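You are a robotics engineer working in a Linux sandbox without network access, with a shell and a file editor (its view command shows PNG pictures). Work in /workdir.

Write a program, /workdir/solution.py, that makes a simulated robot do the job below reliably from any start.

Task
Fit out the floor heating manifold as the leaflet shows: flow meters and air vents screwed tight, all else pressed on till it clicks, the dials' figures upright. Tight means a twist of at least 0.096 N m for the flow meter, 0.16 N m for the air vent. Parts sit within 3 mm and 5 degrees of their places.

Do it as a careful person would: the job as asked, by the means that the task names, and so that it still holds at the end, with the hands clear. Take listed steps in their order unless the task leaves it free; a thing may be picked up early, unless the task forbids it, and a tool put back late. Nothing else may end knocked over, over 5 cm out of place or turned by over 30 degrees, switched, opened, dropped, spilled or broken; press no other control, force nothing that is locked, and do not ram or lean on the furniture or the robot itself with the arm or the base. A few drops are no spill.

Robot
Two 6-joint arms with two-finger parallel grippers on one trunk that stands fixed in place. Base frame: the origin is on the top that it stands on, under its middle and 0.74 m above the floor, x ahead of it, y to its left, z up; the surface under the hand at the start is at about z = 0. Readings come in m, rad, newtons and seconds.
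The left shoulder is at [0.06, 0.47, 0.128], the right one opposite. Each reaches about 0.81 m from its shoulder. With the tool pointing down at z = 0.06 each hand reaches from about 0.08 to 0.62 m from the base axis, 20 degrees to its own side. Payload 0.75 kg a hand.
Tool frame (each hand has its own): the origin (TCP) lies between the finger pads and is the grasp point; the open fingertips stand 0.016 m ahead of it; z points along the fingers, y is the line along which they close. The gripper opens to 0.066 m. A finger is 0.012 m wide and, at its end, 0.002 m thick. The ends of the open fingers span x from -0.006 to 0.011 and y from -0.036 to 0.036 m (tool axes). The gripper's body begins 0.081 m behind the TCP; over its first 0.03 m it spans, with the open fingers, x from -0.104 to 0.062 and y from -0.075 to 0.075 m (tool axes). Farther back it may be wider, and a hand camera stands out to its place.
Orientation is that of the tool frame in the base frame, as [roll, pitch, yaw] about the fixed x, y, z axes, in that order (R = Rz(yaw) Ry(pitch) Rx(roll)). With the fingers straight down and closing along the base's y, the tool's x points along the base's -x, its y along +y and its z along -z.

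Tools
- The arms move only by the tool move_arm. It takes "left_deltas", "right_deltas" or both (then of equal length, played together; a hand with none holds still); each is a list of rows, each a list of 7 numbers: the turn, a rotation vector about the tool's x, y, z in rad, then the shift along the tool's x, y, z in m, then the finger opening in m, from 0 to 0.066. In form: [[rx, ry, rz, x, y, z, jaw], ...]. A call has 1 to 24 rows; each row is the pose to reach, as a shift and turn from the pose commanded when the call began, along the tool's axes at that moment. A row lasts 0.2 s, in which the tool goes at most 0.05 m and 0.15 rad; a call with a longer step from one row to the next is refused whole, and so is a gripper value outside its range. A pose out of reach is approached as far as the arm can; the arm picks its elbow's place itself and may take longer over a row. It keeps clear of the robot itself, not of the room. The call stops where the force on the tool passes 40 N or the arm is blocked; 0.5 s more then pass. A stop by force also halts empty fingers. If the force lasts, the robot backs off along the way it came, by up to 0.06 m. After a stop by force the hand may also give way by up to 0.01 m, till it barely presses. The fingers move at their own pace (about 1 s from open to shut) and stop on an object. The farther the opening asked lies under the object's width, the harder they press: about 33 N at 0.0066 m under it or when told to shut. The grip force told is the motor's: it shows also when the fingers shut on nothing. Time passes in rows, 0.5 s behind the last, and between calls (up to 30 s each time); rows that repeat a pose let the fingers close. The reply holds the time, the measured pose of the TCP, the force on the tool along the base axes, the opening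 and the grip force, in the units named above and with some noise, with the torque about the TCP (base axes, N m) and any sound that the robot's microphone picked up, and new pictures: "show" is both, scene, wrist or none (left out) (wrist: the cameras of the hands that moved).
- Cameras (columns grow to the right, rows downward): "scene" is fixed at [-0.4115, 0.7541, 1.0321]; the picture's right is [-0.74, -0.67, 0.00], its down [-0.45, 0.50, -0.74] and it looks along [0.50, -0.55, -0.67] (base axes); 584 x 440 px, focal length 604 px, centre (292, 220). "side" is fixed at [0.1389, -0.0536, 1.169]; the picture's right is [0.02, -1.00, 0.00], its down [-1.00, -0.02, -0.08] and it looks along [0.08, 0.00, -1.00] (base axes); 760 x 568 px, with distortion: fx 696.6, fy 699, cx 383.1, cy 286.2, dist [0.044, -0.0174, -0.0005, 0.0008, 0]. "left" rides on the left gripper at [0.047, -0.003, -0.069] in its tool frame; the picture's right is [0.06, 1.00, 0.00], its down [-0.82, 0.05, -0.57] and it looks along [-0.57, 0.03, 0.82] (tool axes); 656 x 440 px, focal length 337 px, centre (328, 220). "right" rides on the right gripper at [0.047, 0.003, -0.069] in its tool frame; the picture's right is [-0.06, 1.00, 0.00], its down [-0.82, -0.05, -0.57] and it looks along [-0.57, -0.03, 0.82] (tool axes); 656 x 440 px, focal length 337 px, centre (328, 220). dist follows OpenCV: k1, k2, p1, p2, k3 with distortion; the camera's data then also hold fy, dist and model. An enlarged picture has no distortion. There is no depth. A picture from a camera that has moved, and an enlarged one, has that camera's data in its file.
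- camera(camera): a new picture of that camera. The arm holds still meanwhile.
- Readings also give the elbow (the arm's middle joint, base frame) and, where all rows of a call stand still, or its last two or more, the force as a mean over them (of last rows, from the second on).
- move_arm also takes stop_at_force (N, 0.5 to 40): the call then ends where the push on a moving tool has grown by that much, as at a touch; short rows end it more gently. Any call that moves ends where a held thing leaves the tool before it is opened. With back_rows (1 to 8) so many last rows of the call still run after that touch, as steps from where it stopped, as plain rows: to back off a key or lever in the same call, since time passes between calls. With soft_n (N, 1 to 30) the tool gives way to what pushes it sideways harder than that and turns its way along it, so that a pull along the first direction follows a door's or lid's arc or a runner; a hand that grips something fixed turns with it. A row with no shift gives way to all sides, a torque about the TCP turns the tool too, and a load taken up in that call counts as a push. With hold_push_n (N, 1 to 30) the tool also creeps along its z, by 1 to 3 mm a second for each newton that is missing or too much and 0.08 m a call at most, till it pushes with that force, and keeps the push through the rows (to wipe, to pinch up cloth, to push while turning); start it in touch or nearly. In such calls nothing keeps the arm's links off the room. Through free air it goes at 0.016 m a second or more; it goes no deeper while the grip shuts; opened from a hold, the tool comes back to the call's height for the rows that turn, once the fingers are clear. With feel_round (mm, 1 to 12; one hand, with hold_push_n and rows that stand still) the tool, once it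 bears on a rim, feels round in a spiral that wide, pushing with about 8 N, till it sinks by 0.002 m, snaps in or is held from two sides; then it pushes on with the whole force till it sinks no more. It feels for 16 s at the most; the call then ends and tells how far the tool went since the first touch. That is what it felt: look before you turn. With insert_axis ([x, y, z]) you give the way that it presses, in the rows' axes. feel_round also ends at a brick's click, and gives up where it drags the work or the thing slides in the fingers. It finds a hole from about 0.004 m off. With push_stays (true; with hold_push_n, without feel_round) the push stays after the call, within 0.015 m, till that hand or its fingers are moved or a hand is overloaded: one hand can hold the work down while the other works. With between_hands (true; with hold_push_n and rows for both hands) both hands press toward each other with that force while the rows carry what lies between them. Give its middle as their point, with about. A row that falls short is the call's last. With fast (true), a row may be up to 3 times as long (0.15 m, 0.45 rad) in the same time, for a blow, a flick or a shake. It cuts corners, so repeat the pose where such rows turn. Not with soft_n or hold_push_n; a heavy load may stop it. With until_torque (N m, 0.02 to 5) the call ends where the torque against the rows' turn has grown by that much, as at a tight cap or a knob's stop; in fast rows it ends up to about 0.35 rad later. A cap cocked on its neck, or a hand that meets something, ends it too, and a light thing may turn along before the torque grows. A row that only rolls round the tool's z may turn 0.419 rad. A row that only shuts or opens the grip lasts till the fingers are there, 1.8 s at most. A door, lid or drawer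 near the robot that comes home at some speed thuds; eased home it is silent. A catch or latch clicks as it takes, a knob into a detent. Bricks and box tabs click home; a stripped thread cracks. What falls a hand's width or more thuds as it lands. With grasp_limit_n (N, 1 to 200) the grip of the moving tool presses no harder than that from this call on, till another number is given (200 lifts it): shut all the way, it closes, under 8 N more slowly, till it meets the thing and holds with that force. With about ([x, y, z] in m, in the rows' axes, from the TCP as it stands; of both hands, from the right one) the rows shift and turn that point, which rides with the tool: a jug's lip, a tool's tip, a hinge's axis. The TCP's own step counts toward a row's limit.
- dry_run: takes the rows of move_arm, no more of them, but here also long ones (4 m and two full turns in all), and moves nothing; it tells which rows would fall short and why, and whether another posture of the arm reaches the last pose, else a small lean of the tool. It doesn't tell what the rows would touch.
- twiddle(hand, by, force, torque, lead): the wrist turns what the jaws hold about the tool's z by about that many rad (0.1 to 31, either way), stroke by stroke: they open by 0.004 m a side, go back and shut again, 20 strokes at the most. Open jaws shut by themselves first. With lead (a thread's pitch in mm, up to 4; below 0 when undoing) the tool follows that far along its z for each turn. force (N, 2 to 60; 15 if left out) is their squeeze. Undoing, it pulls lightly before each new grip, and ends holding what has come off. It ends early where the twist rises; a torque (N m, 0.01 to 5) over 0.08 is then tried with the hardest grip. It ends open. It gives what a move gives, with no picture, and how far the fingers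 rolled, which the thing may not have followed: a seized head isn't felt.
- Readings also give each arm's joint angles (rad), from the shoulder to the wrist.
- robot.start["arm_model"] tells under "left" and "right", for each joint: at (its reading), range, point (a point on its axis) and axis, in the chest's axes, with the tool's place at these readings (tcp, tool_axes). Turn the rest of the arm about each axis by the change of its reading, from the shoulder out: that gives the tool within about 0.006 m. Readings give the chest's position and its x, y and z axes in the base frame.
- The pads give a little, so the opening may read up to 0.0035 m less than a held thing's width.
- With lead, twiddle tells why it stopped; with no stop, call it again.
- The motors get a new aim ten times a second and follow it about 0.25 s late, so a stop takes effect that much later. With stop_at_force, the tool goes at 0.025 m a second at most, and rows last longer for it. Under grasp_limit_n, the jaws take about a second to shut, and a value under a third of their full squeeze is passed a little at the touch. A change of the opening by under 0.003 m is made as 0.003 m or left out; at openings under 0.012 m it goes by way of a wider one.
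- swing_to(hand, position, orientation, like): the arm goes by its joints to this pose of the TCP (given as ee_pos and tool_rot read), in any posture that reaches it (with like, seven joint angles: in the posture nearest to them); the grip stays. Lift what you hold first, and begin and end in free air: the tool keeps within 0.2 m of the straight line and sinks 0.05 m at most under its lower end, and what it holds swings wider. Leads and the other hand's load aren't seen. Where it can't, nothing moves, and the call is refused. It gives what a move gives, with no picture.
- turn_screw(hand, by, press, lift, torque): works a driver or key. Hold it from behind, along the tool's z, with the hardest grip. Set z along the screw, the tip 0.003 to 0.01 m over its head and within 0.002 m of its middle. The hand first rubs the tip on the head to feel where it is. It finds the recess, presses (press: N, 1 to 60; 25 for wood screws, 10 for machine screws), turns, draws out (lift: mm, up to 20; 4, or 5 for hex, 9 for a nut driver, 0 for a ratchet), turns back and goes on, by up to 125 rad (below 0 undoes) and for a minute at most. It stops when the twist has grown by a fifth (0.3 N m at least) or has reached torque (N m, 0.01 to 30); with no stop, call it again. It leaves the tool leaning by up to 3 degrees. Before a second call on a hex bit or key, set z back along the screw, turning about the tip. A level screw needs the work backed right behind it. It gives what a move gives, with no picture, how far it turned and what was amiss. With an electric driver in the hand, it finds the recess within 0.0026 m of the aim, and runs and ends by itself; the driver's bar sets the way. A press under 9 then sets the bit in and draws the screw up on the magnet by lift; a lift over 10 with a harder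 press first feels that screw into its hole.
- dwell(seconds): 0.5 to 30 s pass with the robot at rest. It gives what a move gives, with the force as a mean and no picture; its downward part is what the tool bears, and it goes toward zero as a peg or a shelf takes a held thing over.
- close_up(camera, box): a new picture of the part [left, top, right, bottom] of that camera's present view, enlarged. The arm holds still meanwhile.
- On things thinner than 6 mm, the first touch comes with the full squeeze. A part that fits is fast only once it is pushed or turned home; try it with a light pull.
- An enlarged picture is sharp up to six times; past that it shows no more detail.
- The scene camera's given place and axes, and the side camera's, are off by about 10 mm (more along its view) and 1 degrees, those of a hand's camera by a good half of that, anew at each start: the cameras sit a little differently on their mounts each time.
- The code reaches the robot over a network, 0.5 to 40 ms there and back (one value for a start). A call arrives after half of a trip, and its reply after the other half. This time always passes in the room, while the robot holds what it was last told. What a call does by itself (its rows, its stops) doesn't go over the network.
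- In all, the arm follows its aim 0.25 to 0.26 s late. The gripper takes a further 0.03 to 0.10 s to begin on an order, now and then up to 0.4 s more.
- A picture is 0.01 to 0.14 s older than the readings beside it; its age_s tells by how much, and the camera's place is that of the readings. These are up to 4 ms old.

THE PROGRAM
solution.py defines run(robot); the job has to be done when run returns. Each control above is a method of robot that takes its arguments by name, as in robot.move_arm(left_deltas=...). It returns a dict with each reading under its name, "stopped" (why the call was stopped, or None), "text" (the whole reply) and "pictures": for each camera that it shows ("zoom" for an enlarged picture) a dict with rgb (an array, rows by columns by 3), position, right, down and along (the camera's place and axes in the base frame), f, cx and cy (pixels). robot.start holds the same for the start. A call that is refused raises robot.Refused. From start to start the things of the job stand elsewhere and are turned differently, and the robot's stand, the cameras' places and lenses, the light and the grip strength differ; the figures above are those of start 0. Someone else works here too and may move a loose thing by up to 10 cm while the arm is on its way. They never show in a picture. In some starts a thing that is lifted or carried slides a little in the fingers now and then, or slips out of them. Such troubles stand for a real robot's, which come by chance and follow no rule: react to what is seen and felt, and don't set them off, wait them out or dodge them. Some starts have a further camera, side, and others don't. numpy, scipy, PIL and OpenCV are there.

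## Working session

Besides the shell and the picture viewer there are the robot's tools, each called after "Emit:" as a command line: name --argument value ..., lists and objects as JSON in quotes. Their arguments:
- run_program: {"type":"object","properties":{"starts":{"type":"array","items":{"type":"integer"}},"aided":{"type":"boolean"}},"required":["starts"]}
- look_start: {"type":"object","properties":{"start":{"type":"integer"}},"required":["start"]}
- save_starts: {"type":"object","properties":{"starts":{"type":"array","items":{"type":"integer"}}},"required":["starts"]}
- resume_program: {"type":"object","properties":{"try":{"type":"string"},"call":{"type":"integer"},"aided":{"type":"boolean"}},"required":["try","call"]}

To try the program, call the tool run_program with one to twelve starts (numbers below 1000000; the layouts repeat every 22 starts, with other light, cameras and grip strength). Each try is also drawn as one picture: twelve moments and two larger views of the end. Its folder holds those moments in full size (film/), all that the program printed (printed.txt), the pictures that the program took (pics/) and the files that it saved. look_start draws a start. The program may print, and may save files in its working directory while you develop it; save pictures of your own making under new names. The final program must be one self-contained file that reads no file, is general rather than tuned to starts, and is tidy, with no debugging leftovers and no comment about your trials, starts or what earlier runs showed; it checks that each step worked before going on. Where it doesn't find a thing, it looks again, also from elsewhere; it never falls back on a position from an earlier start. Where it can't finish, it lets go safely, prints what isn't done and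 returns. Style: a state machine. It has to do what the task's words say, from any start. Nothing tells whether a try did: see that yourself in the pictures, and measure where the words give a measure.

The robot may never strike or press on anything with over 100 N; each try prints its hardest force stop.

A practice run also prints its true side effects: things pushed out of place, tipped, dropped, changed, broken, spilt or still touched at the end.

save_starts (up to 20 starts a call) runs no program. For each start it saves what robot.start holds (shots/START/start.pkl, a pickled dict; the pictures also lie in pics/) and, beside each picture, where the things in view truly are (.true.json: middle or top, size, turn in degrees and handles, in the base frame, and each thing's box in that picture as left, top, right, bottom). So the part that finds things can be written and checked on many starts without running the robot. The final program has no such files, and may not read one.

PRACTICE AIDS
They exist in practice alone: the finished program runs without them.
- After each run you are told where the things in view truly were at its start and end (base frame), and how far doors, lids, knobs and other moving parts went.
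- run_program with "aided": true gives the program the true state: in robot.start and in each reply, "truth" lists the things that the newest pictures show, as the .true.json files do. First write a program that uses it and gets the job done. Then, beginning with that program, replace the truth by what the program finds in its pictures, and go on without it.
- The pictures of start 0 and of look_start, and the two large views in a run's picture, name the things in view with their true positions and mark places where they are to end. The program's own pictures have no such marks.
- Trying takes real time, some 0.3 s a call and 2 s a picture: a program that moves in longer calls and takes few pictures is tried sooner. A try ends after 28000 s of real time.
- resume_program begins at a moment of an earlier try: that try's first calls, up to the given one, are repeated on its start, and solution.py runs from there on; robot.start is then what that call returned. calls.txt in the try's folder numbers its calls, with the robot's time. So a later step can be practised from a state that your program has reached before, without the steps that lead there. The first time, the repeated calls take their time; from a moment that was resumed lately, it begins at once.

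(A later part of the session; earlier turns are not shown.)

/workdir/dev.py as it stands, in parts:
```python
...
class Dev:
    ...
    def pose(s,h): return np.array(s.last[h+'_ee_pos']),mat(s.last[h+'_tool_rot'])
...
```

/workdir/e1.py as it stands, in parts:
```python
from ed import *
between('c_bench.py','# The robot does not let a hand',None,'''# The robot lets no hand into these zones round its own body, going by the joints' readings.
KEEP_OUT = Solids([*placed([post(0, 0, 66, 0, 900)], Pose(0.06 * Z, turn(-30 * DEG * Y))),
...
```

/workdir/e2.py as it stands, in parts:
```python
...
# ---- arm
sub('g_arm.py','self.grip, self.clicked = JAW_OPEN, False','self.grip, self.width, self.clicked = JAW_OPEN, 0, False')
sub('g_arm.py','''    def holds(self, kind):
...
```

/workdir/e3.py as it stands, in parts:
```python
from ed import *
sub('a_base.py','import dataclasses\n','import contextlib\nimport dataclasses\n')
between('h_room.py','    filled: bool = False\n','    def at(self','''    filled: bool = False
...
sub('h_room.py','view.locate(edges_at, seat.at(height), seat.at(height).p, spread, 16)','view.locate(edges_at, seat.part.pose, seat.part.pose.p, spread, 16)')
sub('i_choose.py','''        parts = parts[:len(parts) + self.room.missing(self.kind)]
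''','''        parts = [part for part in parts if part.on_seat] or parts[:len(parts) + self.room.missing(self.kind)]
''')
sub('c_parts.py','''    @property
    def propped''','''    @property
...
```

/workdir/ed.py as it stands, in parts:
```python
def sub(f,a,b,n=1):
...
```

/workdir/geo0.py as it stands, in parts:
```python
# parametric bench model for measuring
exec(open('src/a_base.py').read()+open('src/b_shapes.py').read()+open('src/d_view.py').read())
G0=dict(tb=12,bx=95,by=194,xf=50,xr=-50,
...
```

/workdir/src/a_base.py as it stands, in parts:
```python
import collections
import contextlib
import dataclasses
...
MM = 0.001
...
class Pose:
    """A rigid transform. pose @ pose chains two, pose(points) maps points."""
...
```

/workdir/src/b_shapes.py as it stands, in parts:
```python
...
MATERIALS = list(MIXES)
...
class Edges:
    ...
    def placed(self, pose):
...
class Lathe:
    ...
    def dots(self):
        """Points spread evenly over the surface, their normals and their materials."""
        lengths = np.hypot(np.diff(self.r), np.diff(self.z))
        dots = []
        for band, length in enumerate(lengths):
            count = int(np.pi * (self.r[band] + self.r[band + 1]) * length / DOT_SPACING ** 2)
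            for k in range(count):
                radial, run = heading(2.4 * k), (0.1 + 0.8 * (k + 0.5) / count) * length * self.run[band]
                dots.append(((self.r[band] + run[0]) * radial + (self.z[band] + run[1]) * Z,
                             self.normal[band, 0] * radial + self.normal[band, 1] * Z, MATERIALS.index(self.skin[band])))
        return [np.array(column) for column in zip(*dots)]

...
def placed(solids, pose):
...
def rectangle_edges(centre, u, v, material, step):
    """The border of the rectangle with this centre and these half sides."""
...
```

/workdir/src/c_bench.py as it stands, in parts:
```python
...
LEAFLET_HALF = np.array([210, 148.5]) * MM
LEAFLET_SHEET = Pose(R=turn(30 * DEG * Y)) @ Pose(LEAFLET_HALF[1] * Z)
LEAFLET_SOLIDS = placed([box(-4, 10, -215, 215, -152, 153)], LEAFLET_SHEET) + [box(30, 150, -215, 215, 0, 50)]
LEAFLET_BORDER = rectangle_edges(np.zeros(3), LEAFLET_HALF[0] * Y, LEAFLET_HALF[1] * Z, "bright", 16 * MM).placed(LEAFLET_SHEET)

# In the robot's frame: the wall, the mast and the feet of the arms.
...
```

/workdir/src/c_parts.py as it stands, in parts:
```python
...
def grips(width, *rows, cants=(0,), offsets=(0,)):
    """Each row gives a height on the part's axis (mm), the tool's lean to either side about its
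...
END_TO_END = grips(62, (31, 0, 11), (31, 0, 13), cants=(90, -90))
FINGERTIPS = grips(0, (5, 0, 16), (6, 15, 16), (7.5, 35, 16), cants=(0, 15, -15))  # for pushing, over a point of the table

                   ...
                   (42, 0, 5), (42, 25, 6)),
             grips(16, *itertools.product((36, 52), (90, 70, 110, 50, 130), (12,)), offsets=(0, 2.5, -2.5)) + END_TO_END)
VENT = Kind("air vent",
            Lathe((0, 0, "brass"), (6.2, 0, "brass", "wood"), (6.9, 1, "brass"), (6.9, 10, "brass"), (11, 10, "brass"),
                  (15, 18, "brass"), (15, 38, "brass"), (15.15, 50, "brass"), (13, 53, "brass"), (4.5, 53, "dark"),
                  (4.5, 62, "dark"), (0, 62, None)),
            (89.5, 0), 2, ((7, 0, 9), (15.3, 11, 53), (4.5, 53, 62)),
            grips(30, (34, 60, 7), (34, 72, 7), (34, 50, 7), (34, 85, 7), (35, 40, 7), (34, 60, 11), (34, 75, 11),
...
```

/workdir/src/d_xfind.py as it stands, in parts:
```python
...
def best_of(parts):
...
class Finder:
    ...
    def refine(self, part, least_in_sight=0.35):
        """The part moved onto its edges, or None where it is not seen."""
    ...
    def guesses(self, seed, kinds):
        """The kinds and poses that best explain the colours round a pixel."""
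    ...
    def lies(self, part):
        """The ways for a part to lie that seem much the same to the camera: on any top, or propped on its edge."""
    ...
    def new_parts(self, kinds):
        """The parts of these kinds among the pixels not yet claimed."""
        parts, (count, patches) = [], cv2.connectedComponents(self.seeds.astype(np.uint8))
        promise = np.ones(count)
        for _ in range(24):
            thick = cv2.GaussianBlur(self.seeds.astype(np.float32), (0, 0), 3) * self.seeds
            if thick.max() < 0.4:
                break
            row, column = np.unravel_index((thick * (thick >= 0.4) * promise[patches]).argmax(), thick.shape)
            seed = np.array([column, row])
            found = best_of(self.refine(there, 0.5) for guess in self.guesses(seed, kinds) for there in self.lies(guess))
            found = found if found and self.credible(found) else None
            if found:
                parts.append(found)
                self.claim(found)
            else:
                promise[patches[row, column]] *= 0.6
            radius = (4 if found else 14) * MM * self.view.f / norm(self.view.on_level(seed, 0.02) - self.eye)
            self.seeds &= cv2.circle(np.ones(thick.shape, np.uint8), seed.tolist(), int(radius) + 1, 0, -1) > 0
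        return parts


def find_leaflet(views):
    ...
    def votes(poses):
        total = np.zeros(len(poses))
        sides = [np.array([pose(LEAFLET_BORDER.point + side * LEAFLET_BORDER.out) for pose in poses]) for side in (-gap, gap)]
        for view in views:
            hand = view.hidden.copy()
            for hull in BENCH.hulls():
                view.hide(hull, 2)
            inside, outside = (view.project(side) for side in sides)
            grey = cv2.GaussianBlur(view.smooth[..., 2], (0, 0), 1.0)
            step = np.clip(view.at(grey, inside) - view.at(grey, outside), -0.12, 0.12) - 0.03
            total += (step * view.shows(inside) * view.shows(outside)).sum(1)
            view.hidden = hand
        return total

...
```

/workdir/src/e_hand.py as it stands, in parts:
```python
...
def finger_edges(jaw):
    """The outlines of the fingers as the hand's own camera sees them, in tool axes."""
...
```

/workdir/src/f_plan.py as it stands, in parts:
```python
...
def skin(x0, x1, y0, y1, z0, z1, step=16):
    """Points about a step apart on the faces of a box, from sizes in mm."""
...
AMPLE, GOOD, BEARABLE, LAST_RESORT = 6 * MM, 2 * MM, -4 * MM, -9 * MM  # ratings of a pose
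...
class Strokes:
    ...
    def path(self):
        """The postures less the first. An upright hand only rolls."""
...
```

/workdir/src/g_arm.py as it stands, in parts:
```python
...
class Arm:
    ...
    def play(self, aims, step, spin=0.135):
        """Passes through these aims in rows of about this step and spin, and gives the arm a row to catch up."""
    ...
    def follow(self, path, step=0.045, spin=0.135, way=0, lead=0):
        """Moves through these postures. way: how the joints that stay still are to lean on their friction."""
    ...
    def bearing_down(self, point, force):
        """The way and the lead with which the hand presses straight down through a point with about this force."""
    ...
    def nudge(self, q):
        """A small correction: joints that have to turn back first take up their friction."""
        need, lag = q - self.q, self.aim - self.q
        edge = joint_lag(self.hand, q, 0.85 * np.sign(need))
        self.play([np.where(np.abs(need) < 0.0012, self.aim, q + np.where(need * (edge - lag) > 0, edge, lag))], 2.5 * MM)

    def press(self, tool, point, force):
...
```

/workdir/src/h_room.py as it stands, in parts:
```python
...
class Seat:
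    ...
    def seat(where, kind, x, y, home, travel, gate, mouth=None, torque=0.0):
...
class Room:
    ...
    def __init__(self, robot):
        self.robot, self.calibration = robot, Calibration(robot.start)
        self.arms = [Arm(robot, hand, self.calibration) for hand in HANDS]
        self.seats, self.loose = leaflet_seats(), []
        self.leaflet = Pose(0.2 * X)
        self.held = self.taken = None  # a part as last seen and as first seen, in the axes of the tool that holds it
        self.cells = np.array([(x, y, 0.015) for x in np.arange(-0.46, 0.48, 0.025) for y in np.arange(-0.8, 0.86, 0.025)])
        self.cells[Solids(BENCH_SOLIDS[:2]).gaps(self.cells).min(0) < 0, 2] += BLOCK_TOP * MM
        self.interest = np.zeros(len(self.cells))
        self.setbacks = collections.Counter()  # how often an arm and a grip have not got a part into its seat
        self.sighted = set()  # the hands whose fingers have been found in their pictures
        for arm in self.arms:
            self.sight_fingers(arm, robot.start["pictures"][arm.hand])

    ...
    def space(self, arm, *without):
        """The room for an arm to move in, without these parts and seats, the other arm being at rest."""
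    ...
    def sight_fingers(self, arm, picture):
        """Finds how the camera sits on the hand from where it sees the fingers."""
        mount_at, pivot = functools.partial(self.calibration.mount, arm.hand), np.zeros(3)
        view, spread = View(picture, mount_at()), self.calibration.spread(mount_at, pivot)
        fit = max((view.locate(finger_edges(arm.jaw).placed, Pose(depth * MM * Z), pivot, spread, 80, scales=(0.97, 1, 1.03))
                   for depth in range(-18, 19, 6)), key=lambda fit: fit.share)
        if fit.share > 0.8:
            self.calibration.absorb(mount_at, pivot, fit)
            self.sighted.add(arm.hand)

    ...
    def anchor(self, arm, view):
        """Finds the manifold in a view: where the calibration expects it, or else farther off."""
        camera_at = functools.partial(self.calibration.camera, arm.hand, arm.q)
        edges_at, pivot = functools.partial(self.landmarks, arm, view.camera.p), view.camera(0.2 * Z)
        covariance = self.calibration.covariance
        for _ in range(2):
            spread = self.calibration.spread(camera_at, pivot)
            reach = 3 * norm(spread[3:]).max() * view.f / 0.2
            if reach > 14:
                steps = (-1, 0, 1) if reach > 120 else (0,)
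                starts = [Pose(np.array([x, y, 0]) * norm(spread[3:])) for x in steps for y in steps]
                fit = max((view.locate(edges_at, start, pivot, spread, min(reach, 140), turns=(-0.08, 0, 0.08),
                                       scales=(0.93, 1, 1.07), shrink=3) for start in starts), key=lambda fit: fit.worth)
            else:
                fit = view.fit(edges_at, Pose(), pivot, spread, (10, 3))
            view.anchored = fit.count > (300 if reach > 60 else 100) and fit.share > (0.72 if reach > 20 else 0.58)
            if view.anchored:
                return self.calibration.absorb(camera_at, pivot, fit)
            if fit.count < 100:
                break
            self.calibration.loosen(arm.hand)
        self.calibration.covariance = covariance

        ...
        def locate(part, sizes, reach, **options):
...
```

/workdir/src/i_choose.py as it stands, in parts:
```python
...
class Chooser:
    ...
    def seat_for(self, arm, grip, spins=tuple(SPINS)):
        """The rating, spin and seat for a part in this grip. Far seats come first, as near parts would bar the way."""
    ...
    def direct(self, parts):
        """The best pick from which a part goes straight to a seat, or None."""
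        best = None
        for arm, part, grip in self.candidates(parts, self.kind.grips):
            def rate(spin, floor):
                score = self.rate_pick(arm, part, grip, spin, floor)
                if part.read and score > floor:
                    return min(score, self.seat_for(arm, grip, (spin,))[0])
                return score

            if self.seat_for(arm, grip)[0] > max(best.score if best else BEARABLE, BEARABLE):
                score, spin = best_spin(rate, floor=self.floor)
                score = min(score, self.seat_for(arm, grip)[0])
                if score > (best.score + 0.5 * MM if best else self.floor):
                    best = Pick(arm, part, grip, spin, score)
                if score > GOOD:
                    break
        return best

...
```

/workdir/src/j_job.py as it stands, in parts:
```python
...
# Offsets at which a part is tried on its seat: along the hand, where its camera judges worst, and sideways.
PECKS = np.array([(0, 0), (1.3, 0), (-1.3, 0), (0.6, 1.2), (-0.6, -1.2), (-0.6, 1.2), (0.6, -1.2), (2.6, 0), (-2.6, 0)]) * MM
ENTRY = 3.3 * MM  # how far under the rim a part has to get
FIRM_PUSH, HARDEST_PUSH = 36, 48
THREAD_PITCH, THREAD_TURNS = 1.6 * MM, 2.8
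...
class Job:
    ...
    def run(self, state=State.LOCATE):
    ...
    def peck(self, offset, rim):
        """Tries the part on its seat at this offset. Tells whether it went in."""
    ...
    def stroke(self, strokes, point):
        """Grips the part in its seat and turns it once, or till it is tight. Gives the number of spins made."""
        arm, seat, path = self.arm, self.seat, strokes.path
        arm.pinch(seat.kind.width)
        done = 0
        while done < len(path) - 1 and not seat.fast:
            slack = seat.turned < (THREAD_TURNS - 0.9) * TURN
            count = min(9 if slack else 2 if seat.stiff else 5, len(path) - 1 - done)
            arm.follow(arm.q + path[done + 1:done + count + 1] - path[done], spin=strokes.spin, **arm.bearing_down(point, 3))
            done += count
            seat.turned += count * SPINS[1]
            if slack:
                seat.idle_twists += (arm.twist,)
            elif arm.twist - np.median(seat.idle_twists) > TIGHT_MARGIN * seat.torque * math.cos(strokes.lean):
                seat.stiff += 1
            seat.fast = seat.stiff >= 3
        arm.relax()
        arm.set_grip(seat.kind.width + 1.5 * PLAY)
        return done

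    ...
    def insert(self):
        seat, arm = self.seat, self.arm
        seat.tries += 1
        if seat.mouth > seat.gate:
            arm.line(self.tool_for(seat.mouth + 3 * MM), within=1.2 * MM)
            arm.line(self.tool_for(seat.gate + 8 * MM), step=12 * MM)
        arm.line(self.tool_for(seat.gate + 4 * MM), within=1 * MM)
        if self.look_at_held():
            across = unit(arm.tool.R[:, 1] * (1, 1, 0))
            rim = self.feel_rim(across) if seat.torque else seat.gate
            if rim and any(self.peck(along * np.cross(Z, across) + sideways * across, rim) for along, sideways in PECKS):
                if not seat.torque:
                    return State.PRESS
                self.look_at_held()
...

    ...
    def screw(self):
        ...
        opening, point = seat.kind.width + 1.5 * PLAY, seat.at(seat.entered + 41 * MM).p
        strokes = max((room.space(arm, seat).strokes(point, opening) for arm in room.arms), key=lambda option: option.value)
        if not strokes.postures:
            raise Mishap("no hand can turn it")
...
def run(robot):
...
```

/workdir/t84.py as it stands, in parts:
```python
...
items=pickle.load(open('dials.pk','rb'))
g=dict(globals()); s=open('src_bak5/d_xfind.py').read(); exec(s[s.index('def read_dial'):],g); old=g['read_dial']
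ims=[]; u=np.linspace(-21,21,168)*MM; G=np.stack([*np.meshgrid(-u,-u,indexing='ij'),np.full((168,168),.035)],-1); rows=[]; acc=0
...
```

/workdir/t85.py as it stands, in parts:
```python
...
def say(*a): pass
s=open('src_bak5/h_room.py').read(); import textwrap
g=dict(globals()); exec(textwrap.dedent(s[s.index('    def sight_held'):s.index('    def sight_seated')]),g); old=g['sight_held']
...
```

```bash
cd /workdir && cat > /tmp/e.py <<'E'
exec(open('/workdir/ed.py').read())
sub('a_base.py','import collections\n','''"""Fits out a floor heating manifold: flow meters, locking collars, air vents, adapter rings, actuators and dials.

The hand cameras do all the seeing. Every picture that shows the manifold corrects what is known of the arms'
errors, and the loose parts are found by their colours and outlines. The job itself is a state machine (State
and Job, at the end), which takes the parts one at a time, in the leaflet's order, and checks each in its seat.
"""
import collections
''')
sub('b_shapes.py','''                dots.append(((self.r[band] + run[0]) * radial + (self.z[band] + run[1]) * Z,
                             self.normal[band, 0] * radial + self.normal[band, 1] * Z, MATERIALS.index(self.skin[band])))
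''','''                point = (self.r[band] + run[0]) * radial + (self.z[band] + run[1]) * Z
                normal = self.normal[band, 0] * radial + self.normal[band, 1] * Z
                dots.append((point, normal, MATERIALS.index(self.skin[band])))
''')
sub('c_bench.py','''LEAFLET_BORDER = rectangle_edges(np.zeros(3), LEAFLET_HALF[0] * Y, LEAFLET_HALF[1] * Z, "bright", 16 * MM).placed(LEAFLET_SHEET)''',
'''LEAFLET_BORDER = rectangle_edges(np.zeros(3), LEAFLET_HALF[0] * Y, LEAFLET_HALF[1] * Z, "bright",
                                 16 * MM).placed(LEAFLET_SHEET)''')
sub('c_parts.py','''FINGERTIPS = grips(0, (5, 0, 16), (6, 15, 16), (7.5, 35, 16), cants=(0, 15, -15))  # for pushing, over a point of the table''',
'''FINGERTIPS = grips(0, (5, 0, 16), (6, 15, 16), (7.5, 35, 16), cants=(0, 15, -15))  # to push with, over a point of a top''')
sub('c_parts.py','''offsets=(0, 2.5, -2.5)) + END_TO_END)
VENT''','''offsets=(0, 2.5, -2.5))
             + END_TO_END)
VENT''')
sub('d_xfind.py','''            found = best_of(self.refine(there, 0.5) for guess in self.guesses(seed, kinds) for there in self.lies(guess))
''','''            guesses = self.guesses(seed, kinds)
            found = best_of(self.refine(there, 0.5) for guess in guesses for there in self.lies(guess))
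''')
sub('d_xfind.py','''        sides = [np.array([pose(LEAFLET_BORDER.point + side * LEAFLET_BORDER.out) for pose in poses]) for side in (-gap, gap)]
''','''        sides = [np.array([pose(LEAFLET_BORDER.point + side * LEAFLET_BORDER.out) for pose in poses])
                 for side in (-gap, gap)]
''')
sub('g_arm.py','''        self.play([np.where(np.abs(need) < 0.0012, self.aim, q + np.where(need * (edge - lag) > 0, edge, lag))], 2.5 * MM)
''','''        lag = np.where(need * (edge - lag) > 0, edge, lag)
        self.play([np.where(np.abs(need) < 0.0012, self.aim, q + lag)], 2.5 * MM)
''')
sub('h_room.py','''        self.cells = np.array([(x, y, 0.015) for x in np.arange(-0.46, 0.48, 0.025) for y in np.arange(-0.8, 0.86, 0.025)])
''','''        self.cells = np.array([(x, y, 0.015) for x in np.arange(-0.46, 0.48, 0.025)
                               for y in np.arange(-0.8, 0.86, 0.025)])
''')
sub('h_room.py','''        fit = max((view.locate(finger_edges(arm.jaw).placed, Pose(depth * MM * Z), pivot, spread, 80, scales=(0.97, 1, 1.03))
''','''        edges_at = finger_edges(arm.jaw).placed
        fit = max((view.locate(edges_at, Pose(depth * MM * Z), pivot, spread, 80, scales=(0.97, 1, 1.03))
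''')
sub('h_room.py','''                fit = max((view.locate(edges_at, start, pivot, spread, min(reach, 140), turns=(-0.08, 0, 0.08),
                                       scales=(0.93, 1, 1.07), shrink=3) for start in starts), key=lambda fit: fit.worth)
''','''                fits = (view.locate(edges_at, start, pivot, spread, min(reach, 140), turns=(-0.08, 0, 0.08),
                                    scales=(0.93, 1, 1.07), shrink=3) for start in starts)
                fit = max(fits, key=lambda fit: fit.worth)
''')
sub('j_job.py','''PECKS = np.array([(0, 0), (1.3, 0), (-1.3, 0), (0.6, 1.2), (-0.6, -1.2), (-0.6, 1.2), (0.6, -1.2), (2.6, 0), (-2.6, 0)]) * MM
''','''PECKS = np.array([(0, 0), (1.3, 0), (-1.3, 0), (0.6, 1.2), (-0.6, -1.2), (-0.6, 1.2), (0.6, -1.2),
                  (2.6, 0), (-2.6, 0)]) * MM
''')
sub('j_job.py','''            arm.follow(arm.q + path[done + 1:done + count + 1] - path[done], spin=strokes.spin, **arm.bearing_down(point, 3))
''','''            onward = arm.q + path[done + 1:done + count + 1] - path[done]
            arm.follow(onward, spin=strokes.spin, **arm.bearing_down(point, 3))
''')
sub('j_job.py','''            if rim and any(self.peck(along * np.cross(Z, across) + sideways * across, rim) for along, sideways in PECKS):
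''','''            if rim and any(self.peck(offset, rim) for offset in PECKS @ [np.cross(Z, across), across]):
''')
sub('j_job.py','''        strokes = max((room.space(arm, seat).strokes(point, opening) for arm in room.arms), key=lambda option: option.value)
''','''        options = [room.space(arm, seat).strokes(point, opening) for arm in room.arms]
        strokes = max(options, key=lambda option: option.value)
''')
sub('i_choose.py','''            if self.seat_for(arm, grip)[0] > max(best.score if best else BEARABLE, BEARABLE):''','''            if self.seat_for(arm, grip)[0] > max(best.score if best else self.floor, BEARABLE):''')
E
python3 /tmp/e.py && awk 'length>120{print FILENAME":"FNR": "length}' src/*.py; python3 t91.py; python3 -c "
import numpy as np
P=np.array([(0,0),(1.3,0),(.6,1.2)]); a=np.array([0,1.,0]); print(P@[np.cross([0,0,1.],a),a])"; python3 mk.py h_cap.py
```

```text
  pick ('right', 'flow meter [107. -71.  11.] tilt 96 d0.7', 'lean -104 w0 SHOVE [ -0. -78.   0.]', 'spin 0', 'score 3.5')
10.910199880599976
  pick ('right', 'flow meter [107. -71.  11.] tilt 96 d0.7', 'lean -104 w0 SHOVE [ -0. -78.   0.]', 'spin 0', 'score 3.5')
12.80241346359253
(np.float64(-0.004263752646463071), True, 0.016)
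[[ 0.   0.   0. ]
 [-1.3  0.   0. ]
 [-0.6  1.2  0. ]]
```

Emit:
run_program --starts '[104,126,113,114,115,116,117,118,119,120,121,122]' --aided true

```text
start 104: the program ran to its end; ended at 1618 s after 1232 calls; force stops 0; side effects: none; picture: runs/037_start104/film.png
truly, at the start (base frame, m): flow meter middle [0.451, 0.186, 0.011], turned -98.0 degrees; locking collar middle [0.116, -0.031, 0.008], turned -101.0 degrees; adapter ring middle [0.074, -0.319, 0.006], turned 125.0 degrees; valve actuator middle [0.233, -0.341, 0.026], turned 80.0 degrees; flow meter middle [0.384, -0.065, 0.011], turned 86.0 degrees; locking collar middle [0.516, -0.321, 0.008], turned -2.0 degrees; adapter ring middle [0.489, -0.422, 0.006], turned 80.0 degrees; valve actuator middle [0.412, -0.266, 0.026], turned 47.0 degrees; flow meter middle [0.472, 0.379, 0.011], turned 72.0 degrees; locking collar middle [0.261, -0.538, 0.008], turned 45.0 degrees; adapter ring middle [0.327, -0.277, 0.006], turned 139.0 degrees; valve actuator middle [0.416, -0.174, 0.026], turned -146.0 degrees; flow meter middle [0.375, 0.169, 0.011], turned 14.0 degrees; locking collar middle [0.44, 0.004, 0.008], turned 61.0 degrees; adapter ring middle [0.397, -0.354, 0.006], turned 17.0 degrees; valve actuator middle [0.094, -0.172, 0.026], turned -122.0 degrees
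truly, at the end (base frame, m): flow meter middle [0.315, -0.095, 0.134], turned 45.0 degrees; locking collar middle [0.315, -0.095, 0.121], turned -172.0 degrees; adapter ring middle [0.215, -0.095, 0.104], turned 115.0 degrees; valve actuator middle [0.215, 0.005, 0.128], turned 120.0 degrees; flow meter middle [0.315, 0.005, 0.134], turned -77.0 degrees; locking collar middle [0.315, 0.005, 0.121], turned 58.0 degrees; adapter ring middle [0.215, -0.045, 0.104], turned 149.0 degrees; valve actuator middle [0.215, -0.045, 0.128], turned 87.0 degrees; flow meter middle [0.315, -0.045, 0.134], turned 166.0 degrees; locking collar middle [0.315, -0.045, 0.121], turned 126.0 degrees; adapter ring middle [0.215, 0.055, 0.104], turned 18.0 degrees; valve actuator middle [0.215, -0.095, 0.128], turned -126.0 degrees; flow meter middle [0.315, 0.055, 0.134], turned -146.0 degrees; locking collar middle [0.315, 0.055, 0.121], turned -41.0 degrees; adapter ring middle [0.215, 0.005, 0.104], turned 66.0 degrees; valve actuator middle [0.215, 0.055, 0.128], turned -122.0 degrees
The manifold is fitted out.

start 126: the program ran to its end; ended at 1611 s after 1250 calls; force stops 0; side effects: none; picture: runs/037_start126/film.png
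truly, at the start (base frame, m): flow meter middle [0.451, 0.186, 0.011], turned -98.0 degrees; locking collar middle [0.116, -0.031, 0.008], turned -101.0 degrees; adapter ring middle [0.074, -0.319, 0.006], turned 125.0 degrees; valve actuator middle [0.233, -0.341, 0.026], turned 80.0 degrees; flow meter middle [0.384, -0.065, 0.011], turned 86.0 degrees; locking collar middle [0.516, -0.321, 0.008], turned -2.0 degrees; adapter ring middle [0.489, -0.422, 0.006], turned 80.0 degrees; valve actuator middle [0.412, -0.266, 0.026], turned 47.0 degrees; flow meter middle [0.472, 0.379, 0.011], turned 72.0 degrees; locking collar middle [0.261, -0.538, 0.008], turned 45.0 degrees; adapter ring middle [0.327, -0.277, 0.006], turned 139.0 degrees; valve actuator middle [0.416, -0.174, 0.026], turned -146.0 degrees; flow meter middle [0.375, 0.169, 0.011], turned 14.0 degrees; locking collar middle [0.44, 0.004, 0.008], turned 61.0 degrees; adapter ring middle [0.397, -0.354, 0.006], turned 17.0 degrees; valve actuator middle [0.094, -0.172, 0.026], turned -122.0 degrees
truly, at the end (base frame, m): flow meter middle [0.315, -0.095, 0.134], turned 29.0 degrees; locking collar middle [0.315, -0.095, 0.121], turned -172.0 degrees; adapter ring middle [0.215, 0.055, 0.104], turned -75.0 degrees; valve actuator middle [0.215, 0.005, 0.128], turned 120.0 degrees; flow meter middle [0.315, -0.045, 0.134], turned 169.0 degrees; locking collar middle [0.315, 0.005, 0.121], turned 67.0 degrees; adapter ring middle [0.215, -0.095, 0.104], turned 137.0 degrees; valve actuator middle [0.215, -0.095, 0.128], turned 77.0 degrees; flow meter middle [0.315, 0.005, 0.134], turned 172.0 degrees; locking collar middle [0.315, -0.045, 0.121], turned 128.0 degrees; adapter ring middle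 [0.215, 0.005, 0.104], turned 178.0 degrees; valve actuator middle [0.215, 0.055, 0.128], turned -96.0 degrees; flow meter middle [0.315, 0.055, 0.134], turned 96.0 degrees; locking collar middle [0.315, 0.055, 0.121], turned 51.0 degrees; adapter ring middle [0.215, -0.045, 0.104], turned 66.0 degrees; valve actuator middle [0.215, -0.045, 0.128], turned -132.0 degrees
The manifold is fitted out.

start 113: the program ran to its end; ended at 1727 s after 1316 calls; force stops 0; side effects: none; picture: runs/037_start113/film.png
truly, at the start (base frame, m): flow meter middle [0.44, 0.086, 0.011], turned -13.0 degrees; locking collar middle [0.302, -0.321, 0.008], turned -170.0 degrees; adapter ring middle [0.462, -0.11, 0.006], turned 163.0 degrees; valve actuator middle [0.117, -0.164, 0.026], turned -53.0 degrees; flow meter middle [0.53, 0.269, 0.011], turned -70.0 degrees; locking collar middle [0.259, -0.423, 0.008], turned -54.0 degrees; adapter ring middle [0.1, -0.285, 0.006], turned 122.0 degrees; valve actuator middle [0.321, -0.241, 0.026], turned -123.0 degrees; flow meter middle [0.183, 0.09, 0.011], turned 145.0 degrees; locking collar middle [0.393, -0.286, 0.008], turned 81.0 degrees; adapter ring middle [0.232, -0.255, 0.006], turned 175.0 degrees; valve actuator middle [0.472, -0.318, 0.026], turned -67.0 degrees; flow meter middle [0.506, 0.155, 0.011], turned 97.0 degrees; locking collar middle [0.461, -0.178, 0.008], turned 91.0 degrees; adapter ring middle [0.521, -0.238, 0.006], turned -70.0 degrees; valve actuator middle [0.477, -0.455, 0.026], turned 76.0 degrees
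truly, at the end (base frame, m): flow meter middle [0.365, 0.105, 0.134], turned 54.0 degrees; locking collar middle [0.365, 0.005, 0.121], turned -91.0 degrees; adapter ring middle [0.265, 0.105, 0.104], turned 133.0 degrees; valve actuator middle [0.265, 0.005, 0.128], turned -63.0 degrees; flow meter middle [0.365, -0.045, 0.134], turned 74.0 degrees; locking collar middle [0.365, -0.045, 0.121], turned -145.0 degrees; adapter ring middle [0.265, 0.005, 0.104], turned 113.0 degrees; valve actuator middle [0.265, -0.045, 0.128], turned -103.0 degrees; flow meter middle [0.365, 0.005, 0.134], turned 54.0 degrees; locking collar middle [0.365, 0.055, 0.121], turned -51.0 degrees; adapter ring middle [0.265, -0.045, 0.104], turned -175.0 degrees; valve actuator middle [0.265, 0.105, 0.128], turned 134.0 degrees; flow meter middle [0.365, 0.055, 0.134], turned 25.0 degrees; locking collar middle [0.365, 0.105, 0.121], turned 88.0 degrees; adapter ring middle [0.265, 0.055, 0.104], turned -31.0 degrees; valve actuator middle [0.265, 0.055, 0.128], turned 156.0 degrees
The manifold is fitted out.

start 114: the program ran to its end; ended at 1648 s after 1235 calls; force stops 0; side effects: none; picture: runs/037_start114/film.png
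truly, at the start (base frame, m): flow meter middle [0.008, 0.325, 0.011], turned -150.0 degrees; locking collar middle [0.207, -0.458, 0.008], turned 112.0 degrees; adapter ring middle [0.162, -0.191, 0.006], turned -75.0 degrees; valve actuator middle [0.35, -0.322, 0.026], turned -63.0 degrees; flow meter middle [0.191, 0.018, 0.011], turned 177.0 degrees; locking collar middle [0.46, 0.03, 0.008], turned 19.0 degrees; adapter ring middle [0.12, 0.041, 0.006], turned 177.0 degrees; valve actuator middle [0.333, -0.443, 0.026], turned 174.0 degrees; flow meter middle [0.384, 0.238, 0.011], turned -90.0 degrees; locking collar middle [0.41, -0.235, 0.008], turned -85.0 degrees; adapter ring middle [0.494, -0.192, 0.006], turned 160.0 degrees; valve actuator middle [0.652, -0.28, 0.026], turned -14.0 degrees; flow meter middle [0.451, 0.142, 0.011], turned 29.0 degrees; locking collar middle [0.468, -0.086, 0.008], turned 84.0 degrees; adapter ring middle [0.029, -0.169, 0.006], turned 37.0 degrees; valve actuator middle [0.609, -0.374, 0.026], turned 18.0 degrees
truly, at the end (base frame, m): flow meter middle [0.365, 0.005, 0.134], turned 139.0 degrees; locking collar middle [0.365, -0.045, 0.121], turned 39.0 degrees; adapter ring middle [0.265, 0.005, 0.104], turned -85.0 degrees; valve actuator middle [0.265, -0.045, 0.128], turned -23.0 degrees; flow meter middle [0.365, 0.105, 0.134], turned -98.0 degrees; locking collar middle [0.365, 0.105, 0.121], turned 80.0 degrees; adapter ring middle [0.265, 0.055, 0.104], turned -134.0 degrees; valve actuator middle [0.265, 0.005, 0.128], turned -126.0 degrees; flow meter middle [0.365, -0.045, 0.134], turned 134.0 degrees; locking collar middle [0.365, 0.005, 0.121], turned -44.0 degrees; adapter ring middle [0.265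, 0.105, 0.104], turned -125.0 degrees; valve actuator middle [0.265, 0.105, 0.128], turned 57.0 degrees; flow meter middle [0.365, 0.055, 0.134], turned -78.0 degrees; locking collar middle [0.365, 0.055, 0.121], turned 44.0 degrees; adapter ring middle [0.265, -0.045, 0.104], turned 38.0 degrees; valve actuator middle [0.265, 0.055, 0.128], turned 78.0 degrees
The manifold is fitted out.

start 115: the program ran to its end; ended at 1558 s after 1235 calls; force stops 0; side effects: none; picture: runs/037_start115/film.png
truly, at the start (base frame, m): flow meter middle [0.32, 0.3, 0.011], turned 50.0 degrees; locking collar middle [0.273, -0.366, 0.008], turned -102.0 degrees; adapter ring middle [0.202, -0.345, 0.006], turned -108.0 degrees; valve actuator middle [0.313, -0.463, 0.026], turned -121.0 degrees; flow meter middle [0.253, -0.157, 0.019], turned 86.0 degrees; locking collar middle [0.202, -0.519, 0.008], turned 121.0 degrees; adapter ring middle [0.416, -0.41, 0.006], turned -100.0 degrees; valve actuator middle [0.477, -0.523, 0.026], turned 121.0 degrees; flow meter middle [0.582, 0.258, 0.011], turned 30.0 degrees; locking collar middle [0.2, -0.138, 0.008], turned -170.0 degrees; adapter ring middle [0.396, -0.476, 0.006], turned -164.0 degrees; valve actuator middle [0.614, -0.403, 0.026], turned 138.0 degrees; flow meter middle [0.222, -0.067, 0.011], turned -138.0 degrees; locking collar middle [0.5, -0.089, 0.008], turned 142.0 degrees; adapter ring middle [0.366, -0.561, 0.006], turned 52.0 degrees; valve actuator middle [0.514, -0.207, 0.026], turned -102.0 degrees
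truly, at the end (base frame, m): flow meter middle [0.415, -0.145, 0.134], turned -81.0 degrees; locking collar middle [0.415, -0.095, 0.121], turned 148.0 degrees; adapter ring middle [0.315, -0.045, 0.104], turned -107.0 degrees; valve actuator middle [0.315, -0.045, 0.128], turned -61.0 degrees; flow meter middle [0.415, -0.095, 0.134], turned 165.0 degrees; locking collar middle [0.415, -0.195, 0.121], turned -178.0 degrees; adapter ring middle [0.315, -0.195, 0.104], turned -59.0 degrees; valve actuator middle [0.315, -0.095, 0.128], turned -169.0 degrees; flow meter middle [0.415, -0.195, 0.134], turned -35.0 degrees; locking collar middle [0.415, -0.145, 0.121], turned 170.0 degrees; adapter ring middle [0.315, -0.145, 0.104], turned -115.0 degrees; valve actuator middle [0.315, -0.195, 0.128], turned -6.0 degrees; flow meter middle [0.415, -0.045, 0.134], turned 151.0 degrees; locking collar middle [0.415, -0.045, 0.121], turned 10.0 degrees; adapter ring middle [0.315, -0.095, 0.104], turned 122.0 degrees; valve actuator middle [0.315, -0.145, 0.128], turned -72.0 degrees
The manifold is fitted out.

start 116: the program ran to its end; ended at 1502 s after 1175 calls; force stops 0; side effects: none; picture: runs/037_start116/film.png
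truly, at the start (base frame, m): flow meter middle [0.198, 0.059, 0.011], turned -73.0 degrees; locking collar middle [0.196, -0.082, 0.008], turned -175.0 degrees; adapter ring middle [0.514, -0.287, 0.006], turned -108.0 degrees; valve actuator middle [0.314, -0.457, 0.026], turned 151.0 degrees; flow meter middle [0.28, 0.091, 0.011], turned -132.0 degrees; locking collar middle [0.239, -0.486, 0.008], turned -177.0 degrees; adapter ring middle [0.138, -0.24, 0.006], turned -70.0 degrees; valve actuator middle [0.41, -0.52, 0.026], turned 173.0 degrees; flow meter middle [0.502, -0.152, 0.011], turned 7.0 degrees; locking collar middle [0.479, -0.578, 0.008], turned 178.0 degrees; adapter ring middle [0.507, -0.35, 0.006], turned -32.0 degrees; valve actuator middle [0.188, -0.567, 0.026], turned 81.0 degrees; flow meter middle [0.527, 0.244, 0.011], turned 57.0 degrees; locking collar middle [0.592, -0.426, 0.008], turned -6.0 degrees; adapter ring middle [0.207, -0.375, 0.006], turned 25.0 degrees; valve actuator middle [0.408, -0.404, 0.026], turned 147.0 degrees
truly, at the end (base frame, m): flow meter middle [0.415, -0.145, 0.134], turned -26.0 degrees; locking collar middle [0.415, -0.095, 0.121], turned -156.0 degrees; adapter ring middle [0.315, -0.195, 0.104], turned -78.0 degrees; valve actuator middle [0.315, -0.095, 0.128], turned -139.0 degrees; flow meter middle [0.415, -0.045, 0.134], turned 125.0 degrees; locking collar middle [0.415, -0.195, 0.121], turned -97.0 degrees; adapter ring middle [0.315, -0.095, 0.104], turned -79.0 degrees; valve actuator middle [0.315, -0.145, 0.128], turned -107.0 degrees; flow meter middle [0.415, -0.195, 0.134], turned -45.0 degrees; locking collar middle [0.415, -0.045, 0.121], turned -91.0 degrees; adapter ring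 middle [0.315, -0.145, 0.104], turned 7.0 degrees; valve actuator middle [0.315, -0.045, 0.128], turned -179.0 degrees; flow meter middle [0.415, -0.095, 0.134], turned 130.0 degrees; locking collar middle [0.415, -0.145, 0.121], turned 43.0 degrees; adapter ring middle [0.315, -0.045, 0.104], turned 15.0 degrees; valve actuator middle [0.315, -0.195, 0.128], turned -152.0 degrees
The manifold is fitted out.

start 117: the program ran to its end; ended at 1634 s after 1251 calls; force stops 0; side effects: none; picture: runs/037_start117/film.png
truly, at the start (base frame, m): flow meter middle [0.228, -0.087, 0.011], turned -130.0 degrees; locking collar middle [0.214, -0.153, 0.008], turned -24.0 degrees; adapter ring middle [0.622, -0.378, 0.006], turned -105.0 degrees; valve actuator middle [0.532, -0.297, 0.026], turned 72.0 degrees; flow meter middle [0.541, 0.084, 0.011], turned 41.0 degrees; locking collar middle [0.473, -0.424, 0.008], turned -32.0 degrees; adapter ring middle [0.569, -0.539, 0.006], turned 166.0 degrees; valve actuator middle [0.372, -0.391, 0.026], turned -31.0 degrees; flow meter middle [0.399, 0.301, 0.011], turned 151.0 degrees; locking collar middle [0.505, -0.171, 0.008], turned -58.0 degrees; adapter ring middle [0.204, -0.465, 0.006], turned 69.0 degrees; valve actuator middle [0.294, -0.405, 0.026], turned 79.0 degrees; flow meter middle [0.235, 0.149, 0.011], turned 125.0 degrees; locking collar middle [0.223, -0.213, 0.008], turned 7.0 degrees; adapter ring middle [0.472, -0.52, 0.006], turned 178.0 degrees; valve actuator middle [0.354, -0.559, 0.026], turned -58.0 degrees
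truly, at the end (base frame, m): flow meter middle [0.415, -0.095, 0.134], turned 159.0 degrees; locking collar middle [0.415, -0.145, 0.121], turned -105.0 degrees; adapter ring middle [0.315, -0.145, 0.104], turned -154.0 degrees; valve actuator middle [0.315, -0.195, 0.128], turned 82.0 degrees; flow meter middle [0.415, -0.045, 0.134], turned -165.0 degrees; locking collar middle [0.415, -0.045, 0.121], turned 37.0 degrees; adapter ring middle [0.315, -0.095, 0.104], turned -135.0 degrees; valve actuator middle [0.315, -0.145, 0.128], turned 29.0 degrees; flow meter middle [0.415, -0.195, 0.134], turned 90.0 degrees; locking collar middle [0.415, -0.195, 0.121], turned -38.0 degrees; adapter ring middle [0.315, -0.195, 0.104], turned 119.0 degrees; valve actuator middle [0.315, -0.045, 0.128], turned 129.0 degrees; flow meter middle [0.415, -0.145, 0.134], turned 145.0 degrees; locking collar middle [0.415, -0.095, 0.121], turned 147.0 degrees; adapter ring middle [0.315, -0.045, 0.104], turned -112.0 degrees; valve actuator middle [0.315, -0.095, 0.128], turned 32.0 degrees
The manifold is fitted out.

start 118: the program ran to its end; ended at 1900 s after 1380 calls; force stops 1, the hardest at 40 N; side effects: none; picture: runs/037_start118/film.png
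truly, at the start (base frame, m): flow meter middle [0.238, 0.311, 0.011], turned 151.0 degrees; locking collar middle [0.114, -0.184, 0.008], turned -118.0 degrees; adapter ring middle [0.185, -0.155, 0.006], turned 154.0 degrees; valve actuator middle [0.146, -0.337, 0.026], turned -67.0 degrees; flow meter middle [0.41, 0.203, 0.011], turned 66.0 degrees; locking collar middle [0.337, -0.435, 0.008], turned 175.0 degrees; adapter ring middle [0.155, 0.047, 0.006], turned -176.0 degrees; valve actuator middle [0.439, -0.435, 0.026], turned 141.0 degrees; flow meter middle [0.256, -0.016, 0.02], turned -153.0 degrees; locking collar middle [0.549, -0.089, 0.008], turned 109.0 degrees; adapter ring middle [0.326, -0.37, 0.006], turned 19.0 degrees; valve actuator middle [0.537, -0.24, 0.026], turned -180.0 degrees; flow meter middle [0.544, 0.359, 0.011], turned 16.0 degrees; locking collar middle [0.305, -0.289, 0.008], turned 35.0 degrees; adapter ring middle [0.192, -0.233, 0.006], turned 155.0 degrees; valve actuator middle [0.452, -0.322, 0.026], turned -47.0 degrees
truly, at the end (base frame, m): flow meter middle [0.415, 0.005, 0.134], turned 123.0 degrees; locking collar middle [0.415, -0.045, 0.121], turned -80.0 degrees; adapter ring middle [0.315, -0.095, 0.104], turned 134.0 degrees; valve actuator middle [0.315, 0.005, 0.128], turned 83.0 degrees; flow meter middle [0.415, -0.095, 0.134], turned 163.0 degrees; locking collar middle [0.415, -0.095, 0.121], turned -85.0 degrees; adapter ring middle [0.315, 0.055, 0.104], turned -157.0 degrees; valve actuator middle [0.315, -0.045, 0.128], turned -159.0 degrees; flow meter middle [0.415, 0.055, 0.134], turned -42.0 degrees; locking collar middle [0.415, 0.055, 0.121], turned -92.0 degrees; adapter ring middle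 [0.315, -0.045, 0.104], turned 59.0 degrees; valve actuator middle [0.315, 0.055, 0.128], turned -140.0 degrees; flow meter middle [0.415, -0.045, 0.134], turned -177.0 degrees; locking collar middle [0.415, 0.005, 0.121], turned 155.0 degrees; adapter ring middle [0.315, 0.005, 0.104], turned 15.0 degrees; valve actuator middle [0.315, -0.095, 0.128], turned -7.0 degrees
The manifold is fitted out.

start 119: the program ran to its end; ended at 1472 s after 1151 calls; force stops 0; side effects: none; picture: runs/037_start119/film.png
truly, at the start (base frame, m): flow meter middle [0.221, -0.057, 0.011], turned 166.0 degrees; locking collar middle [0.507, -0.102, 0.008], turned -175.0 degrees; adapter ring middle [0.422, -0.517, 0.006], turned 33.0 degrees; valve actuator middle [0.411, -0.388, 0.026], turned -23.0 degrees; flow meter middle [0.526, 0.309, 0.011], turned 163.0 degrees; locking collar middle [0.512, -0.376, 0.008], turned 30.0 degrees; adapter ring middle [0.293, -0.507, 0.006], turned 34.0 degrees; valve actuator middle [0.654, -0.443, 0.026], turned -141.0 degrees; flow meter middle [0.231, -0.014, 0.011], turned -81.0 degrees; locking collar middle [0.53, -0.178, 0.008], turned 152.0 degrees; adapter ring middle [0.225, -0.523, 0.006], turned -107.0 degrees; valve actuator middle [0.113, -0.299, 0.026], turned 46.0 degrees; flow meter middle [0.221, 0.267, 0.011], turned 103.0 degrees; locking collar middle [0.339, -0.445, 0.008], turned -160.0 degrees; adapter ring middle [0.546, -0.238, 0.006], turned -8.0 degrees; valve actuator middle [0.508, -0.3, 0.026], turned -97.0 degrees
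truly, at the end (base frame, m): flow meter middle [0.415, -0.045, 0.134], turned -49.0 degrees; locking collar middle [0.415, -0.045, 0.121], turned 146.0 degrees; adapter ring middle [0.315, -0.045, 0.104], turned 103.0 degrees; valve actuator middle [0.315, -0.095, 0.128], turned 37.0 degrees; flow meter middle [0.415, -0.195, 0.134], turned -28.0 degrees; locking collar middle [0.415, -0.145, 0.121], turned 69.0 degrees; adapter ring middle [0.315, -0.195, 0.104], turned 94.0 degrees; valve actuator middle [0.315, -0.195, 0.128], turned -141.0 degrees; flow meter middle [0.415, -0.095, 0.134], turned 151.0 degrees; locking collar middle [0.415, -0.195, 0.121], turned 162.0 degrees; adapter ring middle [0.315, -0.145, 0.104], turned -7.0 degrees; valve actuator middle [0.315, -0.045, 0.128], turned 36.0 degrees; flow meter middle [0.415, -0.145, 0.134], turned 135.0 degrees; locking collar middle [0.415, -0.095, 0.121], turned 141.0 degrees; adapter ring middle [0.315, -0.095, 0.104], turned -9.0 degrees; valve actuator middle [0.315, -0.145, 0.128], turned -57.0 degrees
The manifold is fitted out.

start 120: the program ran to its end; ended at 1609 s after 1259 calls; force stops 0; side effects: none; picture: runs/037_start120/film.png
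truly, at the start (base frame, m): flow meter middle [0.166, -0.031, 0.011], turned 95.0 degrees; locking collar middle [0.24, -0.124, 0.008], turned -43.0 degrees; adapter ring middle [0.108, -0.284, 0.006], turned -54.0 degrees; valve actuator middle [0.397, -0.479, 0.026], turned -145.0 degrees; flow meter middle [0.535, -0.035, 0.011], turned 17.0 degrees; locking collar middle [0.215, -0.009, 0.008], turned -165.0 degrees; adapter ring middle [0.278, -0.639, 0.006], turned 70.0 degrees; valve actuator middle [0.365, -0.613, 0.026], turned -157.0 degrees; flow meter middle [0.351, 0.276, 0.011], turned 107.0 degrees; locking collar middle [0.514, -0.169, 0.008], turned -96.0 degrees; adapter ring middle [0.309, -0.402, 0.006], turned 113.0 degrees; valve actuator middle [0.51, -0.419, 0.026], turned 133.0 degrees; flow meter middle [0.398, 0.301, 0.011], turned 52.0 degrees; locking collar middle [0.467, -0.344, 0.008], turned -70.0 degrees; adapter ring middle [0.47, -0.56, 0.006], turned -134.0 degrees; valve actuator middle [0.678, -0.497, 0.026], turned 107.0 degrees
truly, at the end (base frame, m): flow meter middle [0.415, -0.195, 0.134], turned -55.0 degrees; locking collar middle [0.415, -0.045, 0.121], turned -2.0 degrees; adapter ring middle [0.315, -0.045, 0.104], turned -75.0 degrees; valve actuator middle [0.315, -0.045, 0.128], turned -85.0 degrees; flow meter middle [0.415, -0.045, 0.134], turned -173.0 degrees; locking collar middle [0.415, -0.145, 0.121], turned -175.0 degrees; adapter ring middle [0.315, -0.195, 0.104], turned 139.0 degrees; valve actuator middle [0.315, -0.095, 0.128], turned -77.0 degrees; flow meter middle [0.415, -0.145, 0.134], turned 75.0 degrees; locking collar middle [0.415, -0.195, 0.121], turned -86.0 degrees; adapter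 ring middle [0.315, -0.095, 0.104], turned 153.0 degrees; valve actuator middle [0.315, -0.145, 0.128], turned -177.0 degrees; flow meter middle [0.415, -0.095, 0.134], turned 79.0 degrees; locking collar middle [0.415, -0.095, 0.121], turned -99.0 degrees; adapter ring middle [0.315, -0.145, 0.104], turned -74.0 degrees; valve actuator middle [0.315, -0.195, 0.128], turned 17.0 degrees
The manifold is fitted out.

start 121: the program ran to its end; ended at 1507 s after 1196 calls; force stops 0; side effects: none; picture: runs/037_start121/film.png
truly, at the start (base frame, m): flow meter middle [0.275, 0.284, 0.011], turned 92.0 degrees; locking collar middle [0.141, -0.254, 0.008], turned -164.0 degrees; adapter ring middle [0.214, -0.086, 0.006], turned -120.0 degrees; valve actuator middle [0.412, -0.384, 0.026], turned -94.0 degrees; flow meter middle [0.218, 0.016, 0.011], turned -145.0 degrees; locking collar middle [0.196, -0.34, 0.008], turned 92.0 degrees; adapter ring middle [0.516, -0.321, 0.006], turned -103.0 degrees; valve actuator middle [0.486, -0.402, 0.026], turned 35.0 degrees; flow meter middle [0.212, 0.207, 0.011], turned 100.0 degrees; locking collar middle [0.525, -0.22, 0.008], turned -144.0 degrees; adapter ring middle [0.122, -0.337, 0.006], turned -110.0 degrees; valve actuator middle [0.237, -0.488, 0.026], turned -22.0 degrees; flow meter middle [0.365, 0.303, 0.011], turned -94.0 degrees; locking collar middle [0.594, -0.361, 0.008], turned 178.0 degrees; adapter ring middle [0.428, -0.48, 0.006], turned 48.0 degrees; valve actuator middle [0.187, -0.598, 0.026], turned -65.0 degrees
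truly, at the end (base frame, m): flow meter middle [0.415, -0.095, 0.134], turned 159.0 degrees; locking collar middle [0.415, -0.145, 0.121], turned 176.0 degrees; adapter ring middle [0.315, -0.095, 0.104], turned -180.0 degrees; valve actuator middle [0.315, -0.045, 0.128], turned -44.0 degrees; flow meter middle [0.415, -0.045, 0.134], turned 106.0 degrees; locking collar middle [0.415, -0.095, 0.121], turned 92.0 degrees; adapter ring middle [0.315, -0.145, 0.104], turned -103.0 degrees; valve actuator middle [0.315, -0.095, 0.128], turned 85.0 degrees; flow meter middle [0.415, -0.195, 0.134], turned -11.0 degrees; locking collar middle [0.415, -0.195, 0.121], turned -145.0 degrees; adapter ring middle [0.315, -0.195, 0.104], turned -130.0 degrees; valve actuator middle [0.315, -0.145, 0.128], turned 48.0 degrees; flow meter middle [0.415, -0.145, 0.134], turned 64.0 degrees; locking collar middle [0.415, -0.045, 0.121], turned 179.0 degrees; adapter ring middle [0.315, -0.045, 0.104], turned 108.0 degrees; valve actuator middle [0.315, -0.195, 0.128], turned 35.0 degrees
The manifold is fitted out.

start 122: the program ran to its end; ended at 1655 s after 1257 calls; force stops 0; side effects: none; picture: runs/037_start122/film.png
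truly, at the start (base frame, m): flow meter middle [0.442, 0.099, 0.011], turned -130.0 degrees; locking collar middle [0.386, -0.36, 0.008], turned 45.0 degrees; adapter ring middle [0.343, -0.487, 0.006], turned -96.0 degrees; valve actuator middle [0.162, -0.251, 0.026], turned 105.0 degrees; flow meter middle [0.168, 0.255, 0.011], turned 138.0 degrees; locking collar middle [0.493, -0.19, 0.008], turned 96.0 degrees; adapter ring middle [0.43, -0.423, 0.006], turned 72.0 degrees; valve actuator middle [0.354, -0.225, 0.026], turned -55.0 degrees; flow meter middle [0.369, 0.24, 0.011], turned 97.0 degrees; locking collar middle [0.481, -0.018, 0.008], turned 60.0 degrees; adapter ring middle [0.245, -0.297, 0.006], turned -50.0 degrees; valve actuator middle [0.192, -0.415, 0.026], turned 64.0 degrees; flow meter middle [0.162, 0.369, 0.011], turned 77.0 degrees; locking collar middle [0.288, -0.226, 0.008], turned 177.0 degrees; adapter ring middle [0.129, -0.01, 0.006], turned 18.0 degrees; valve actuator middle [0.469, -0.344, 0.026], turned 19.0 degrees
truly, at the end (base frame, m): flow meter middle [0.365, 0.105, 0.134], turned 167.0 degrees; locking collar middle [0.365, 0.005, 0.121], turned 64.0 degrees; adapter ring middle [0.265, -0.045, 0.104], turned -26.0 degrees; valve actuator middle [0.265, -0.045, 0.128], turned 105.0 degrees; flow meter middle [0.365, -0.045, 0.134], turned 165.0 degrees; locking collar middle [0.365, 0.105, 0.121], turned 66.0 degrees; adapter ring middle [0.265, 0.105, 0.104], turned -32.0 degrees; valve actuator middle [0.265, 0.055, 0.128], turned -25.0 degrees; flow meter middle [0.365, 0.055, 0.134], turned 179.0 degrees; locking collar middle [0.365, 0.055, 0.121], turned -81.0 degrees; adapter ring middle [0.265,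 0.005, 0.104], turned -34.0 degrees; valve actuator middle [0.265, 0.005, 0.128], turned 114.0 degrees; flow meter middle [0.365, 0.005, 0.134], turned -176.0 degrees; locking collar middle [0.365, -0.045, 0.121], turned 67.0 degrees; adapter ring middle [0.265, 0.055, 0.104], turned 16.0 degrees; valve actuator middle [0.265, 0.105, 0.128], turned -10.0 degrees
The manifold is fitted out.
```

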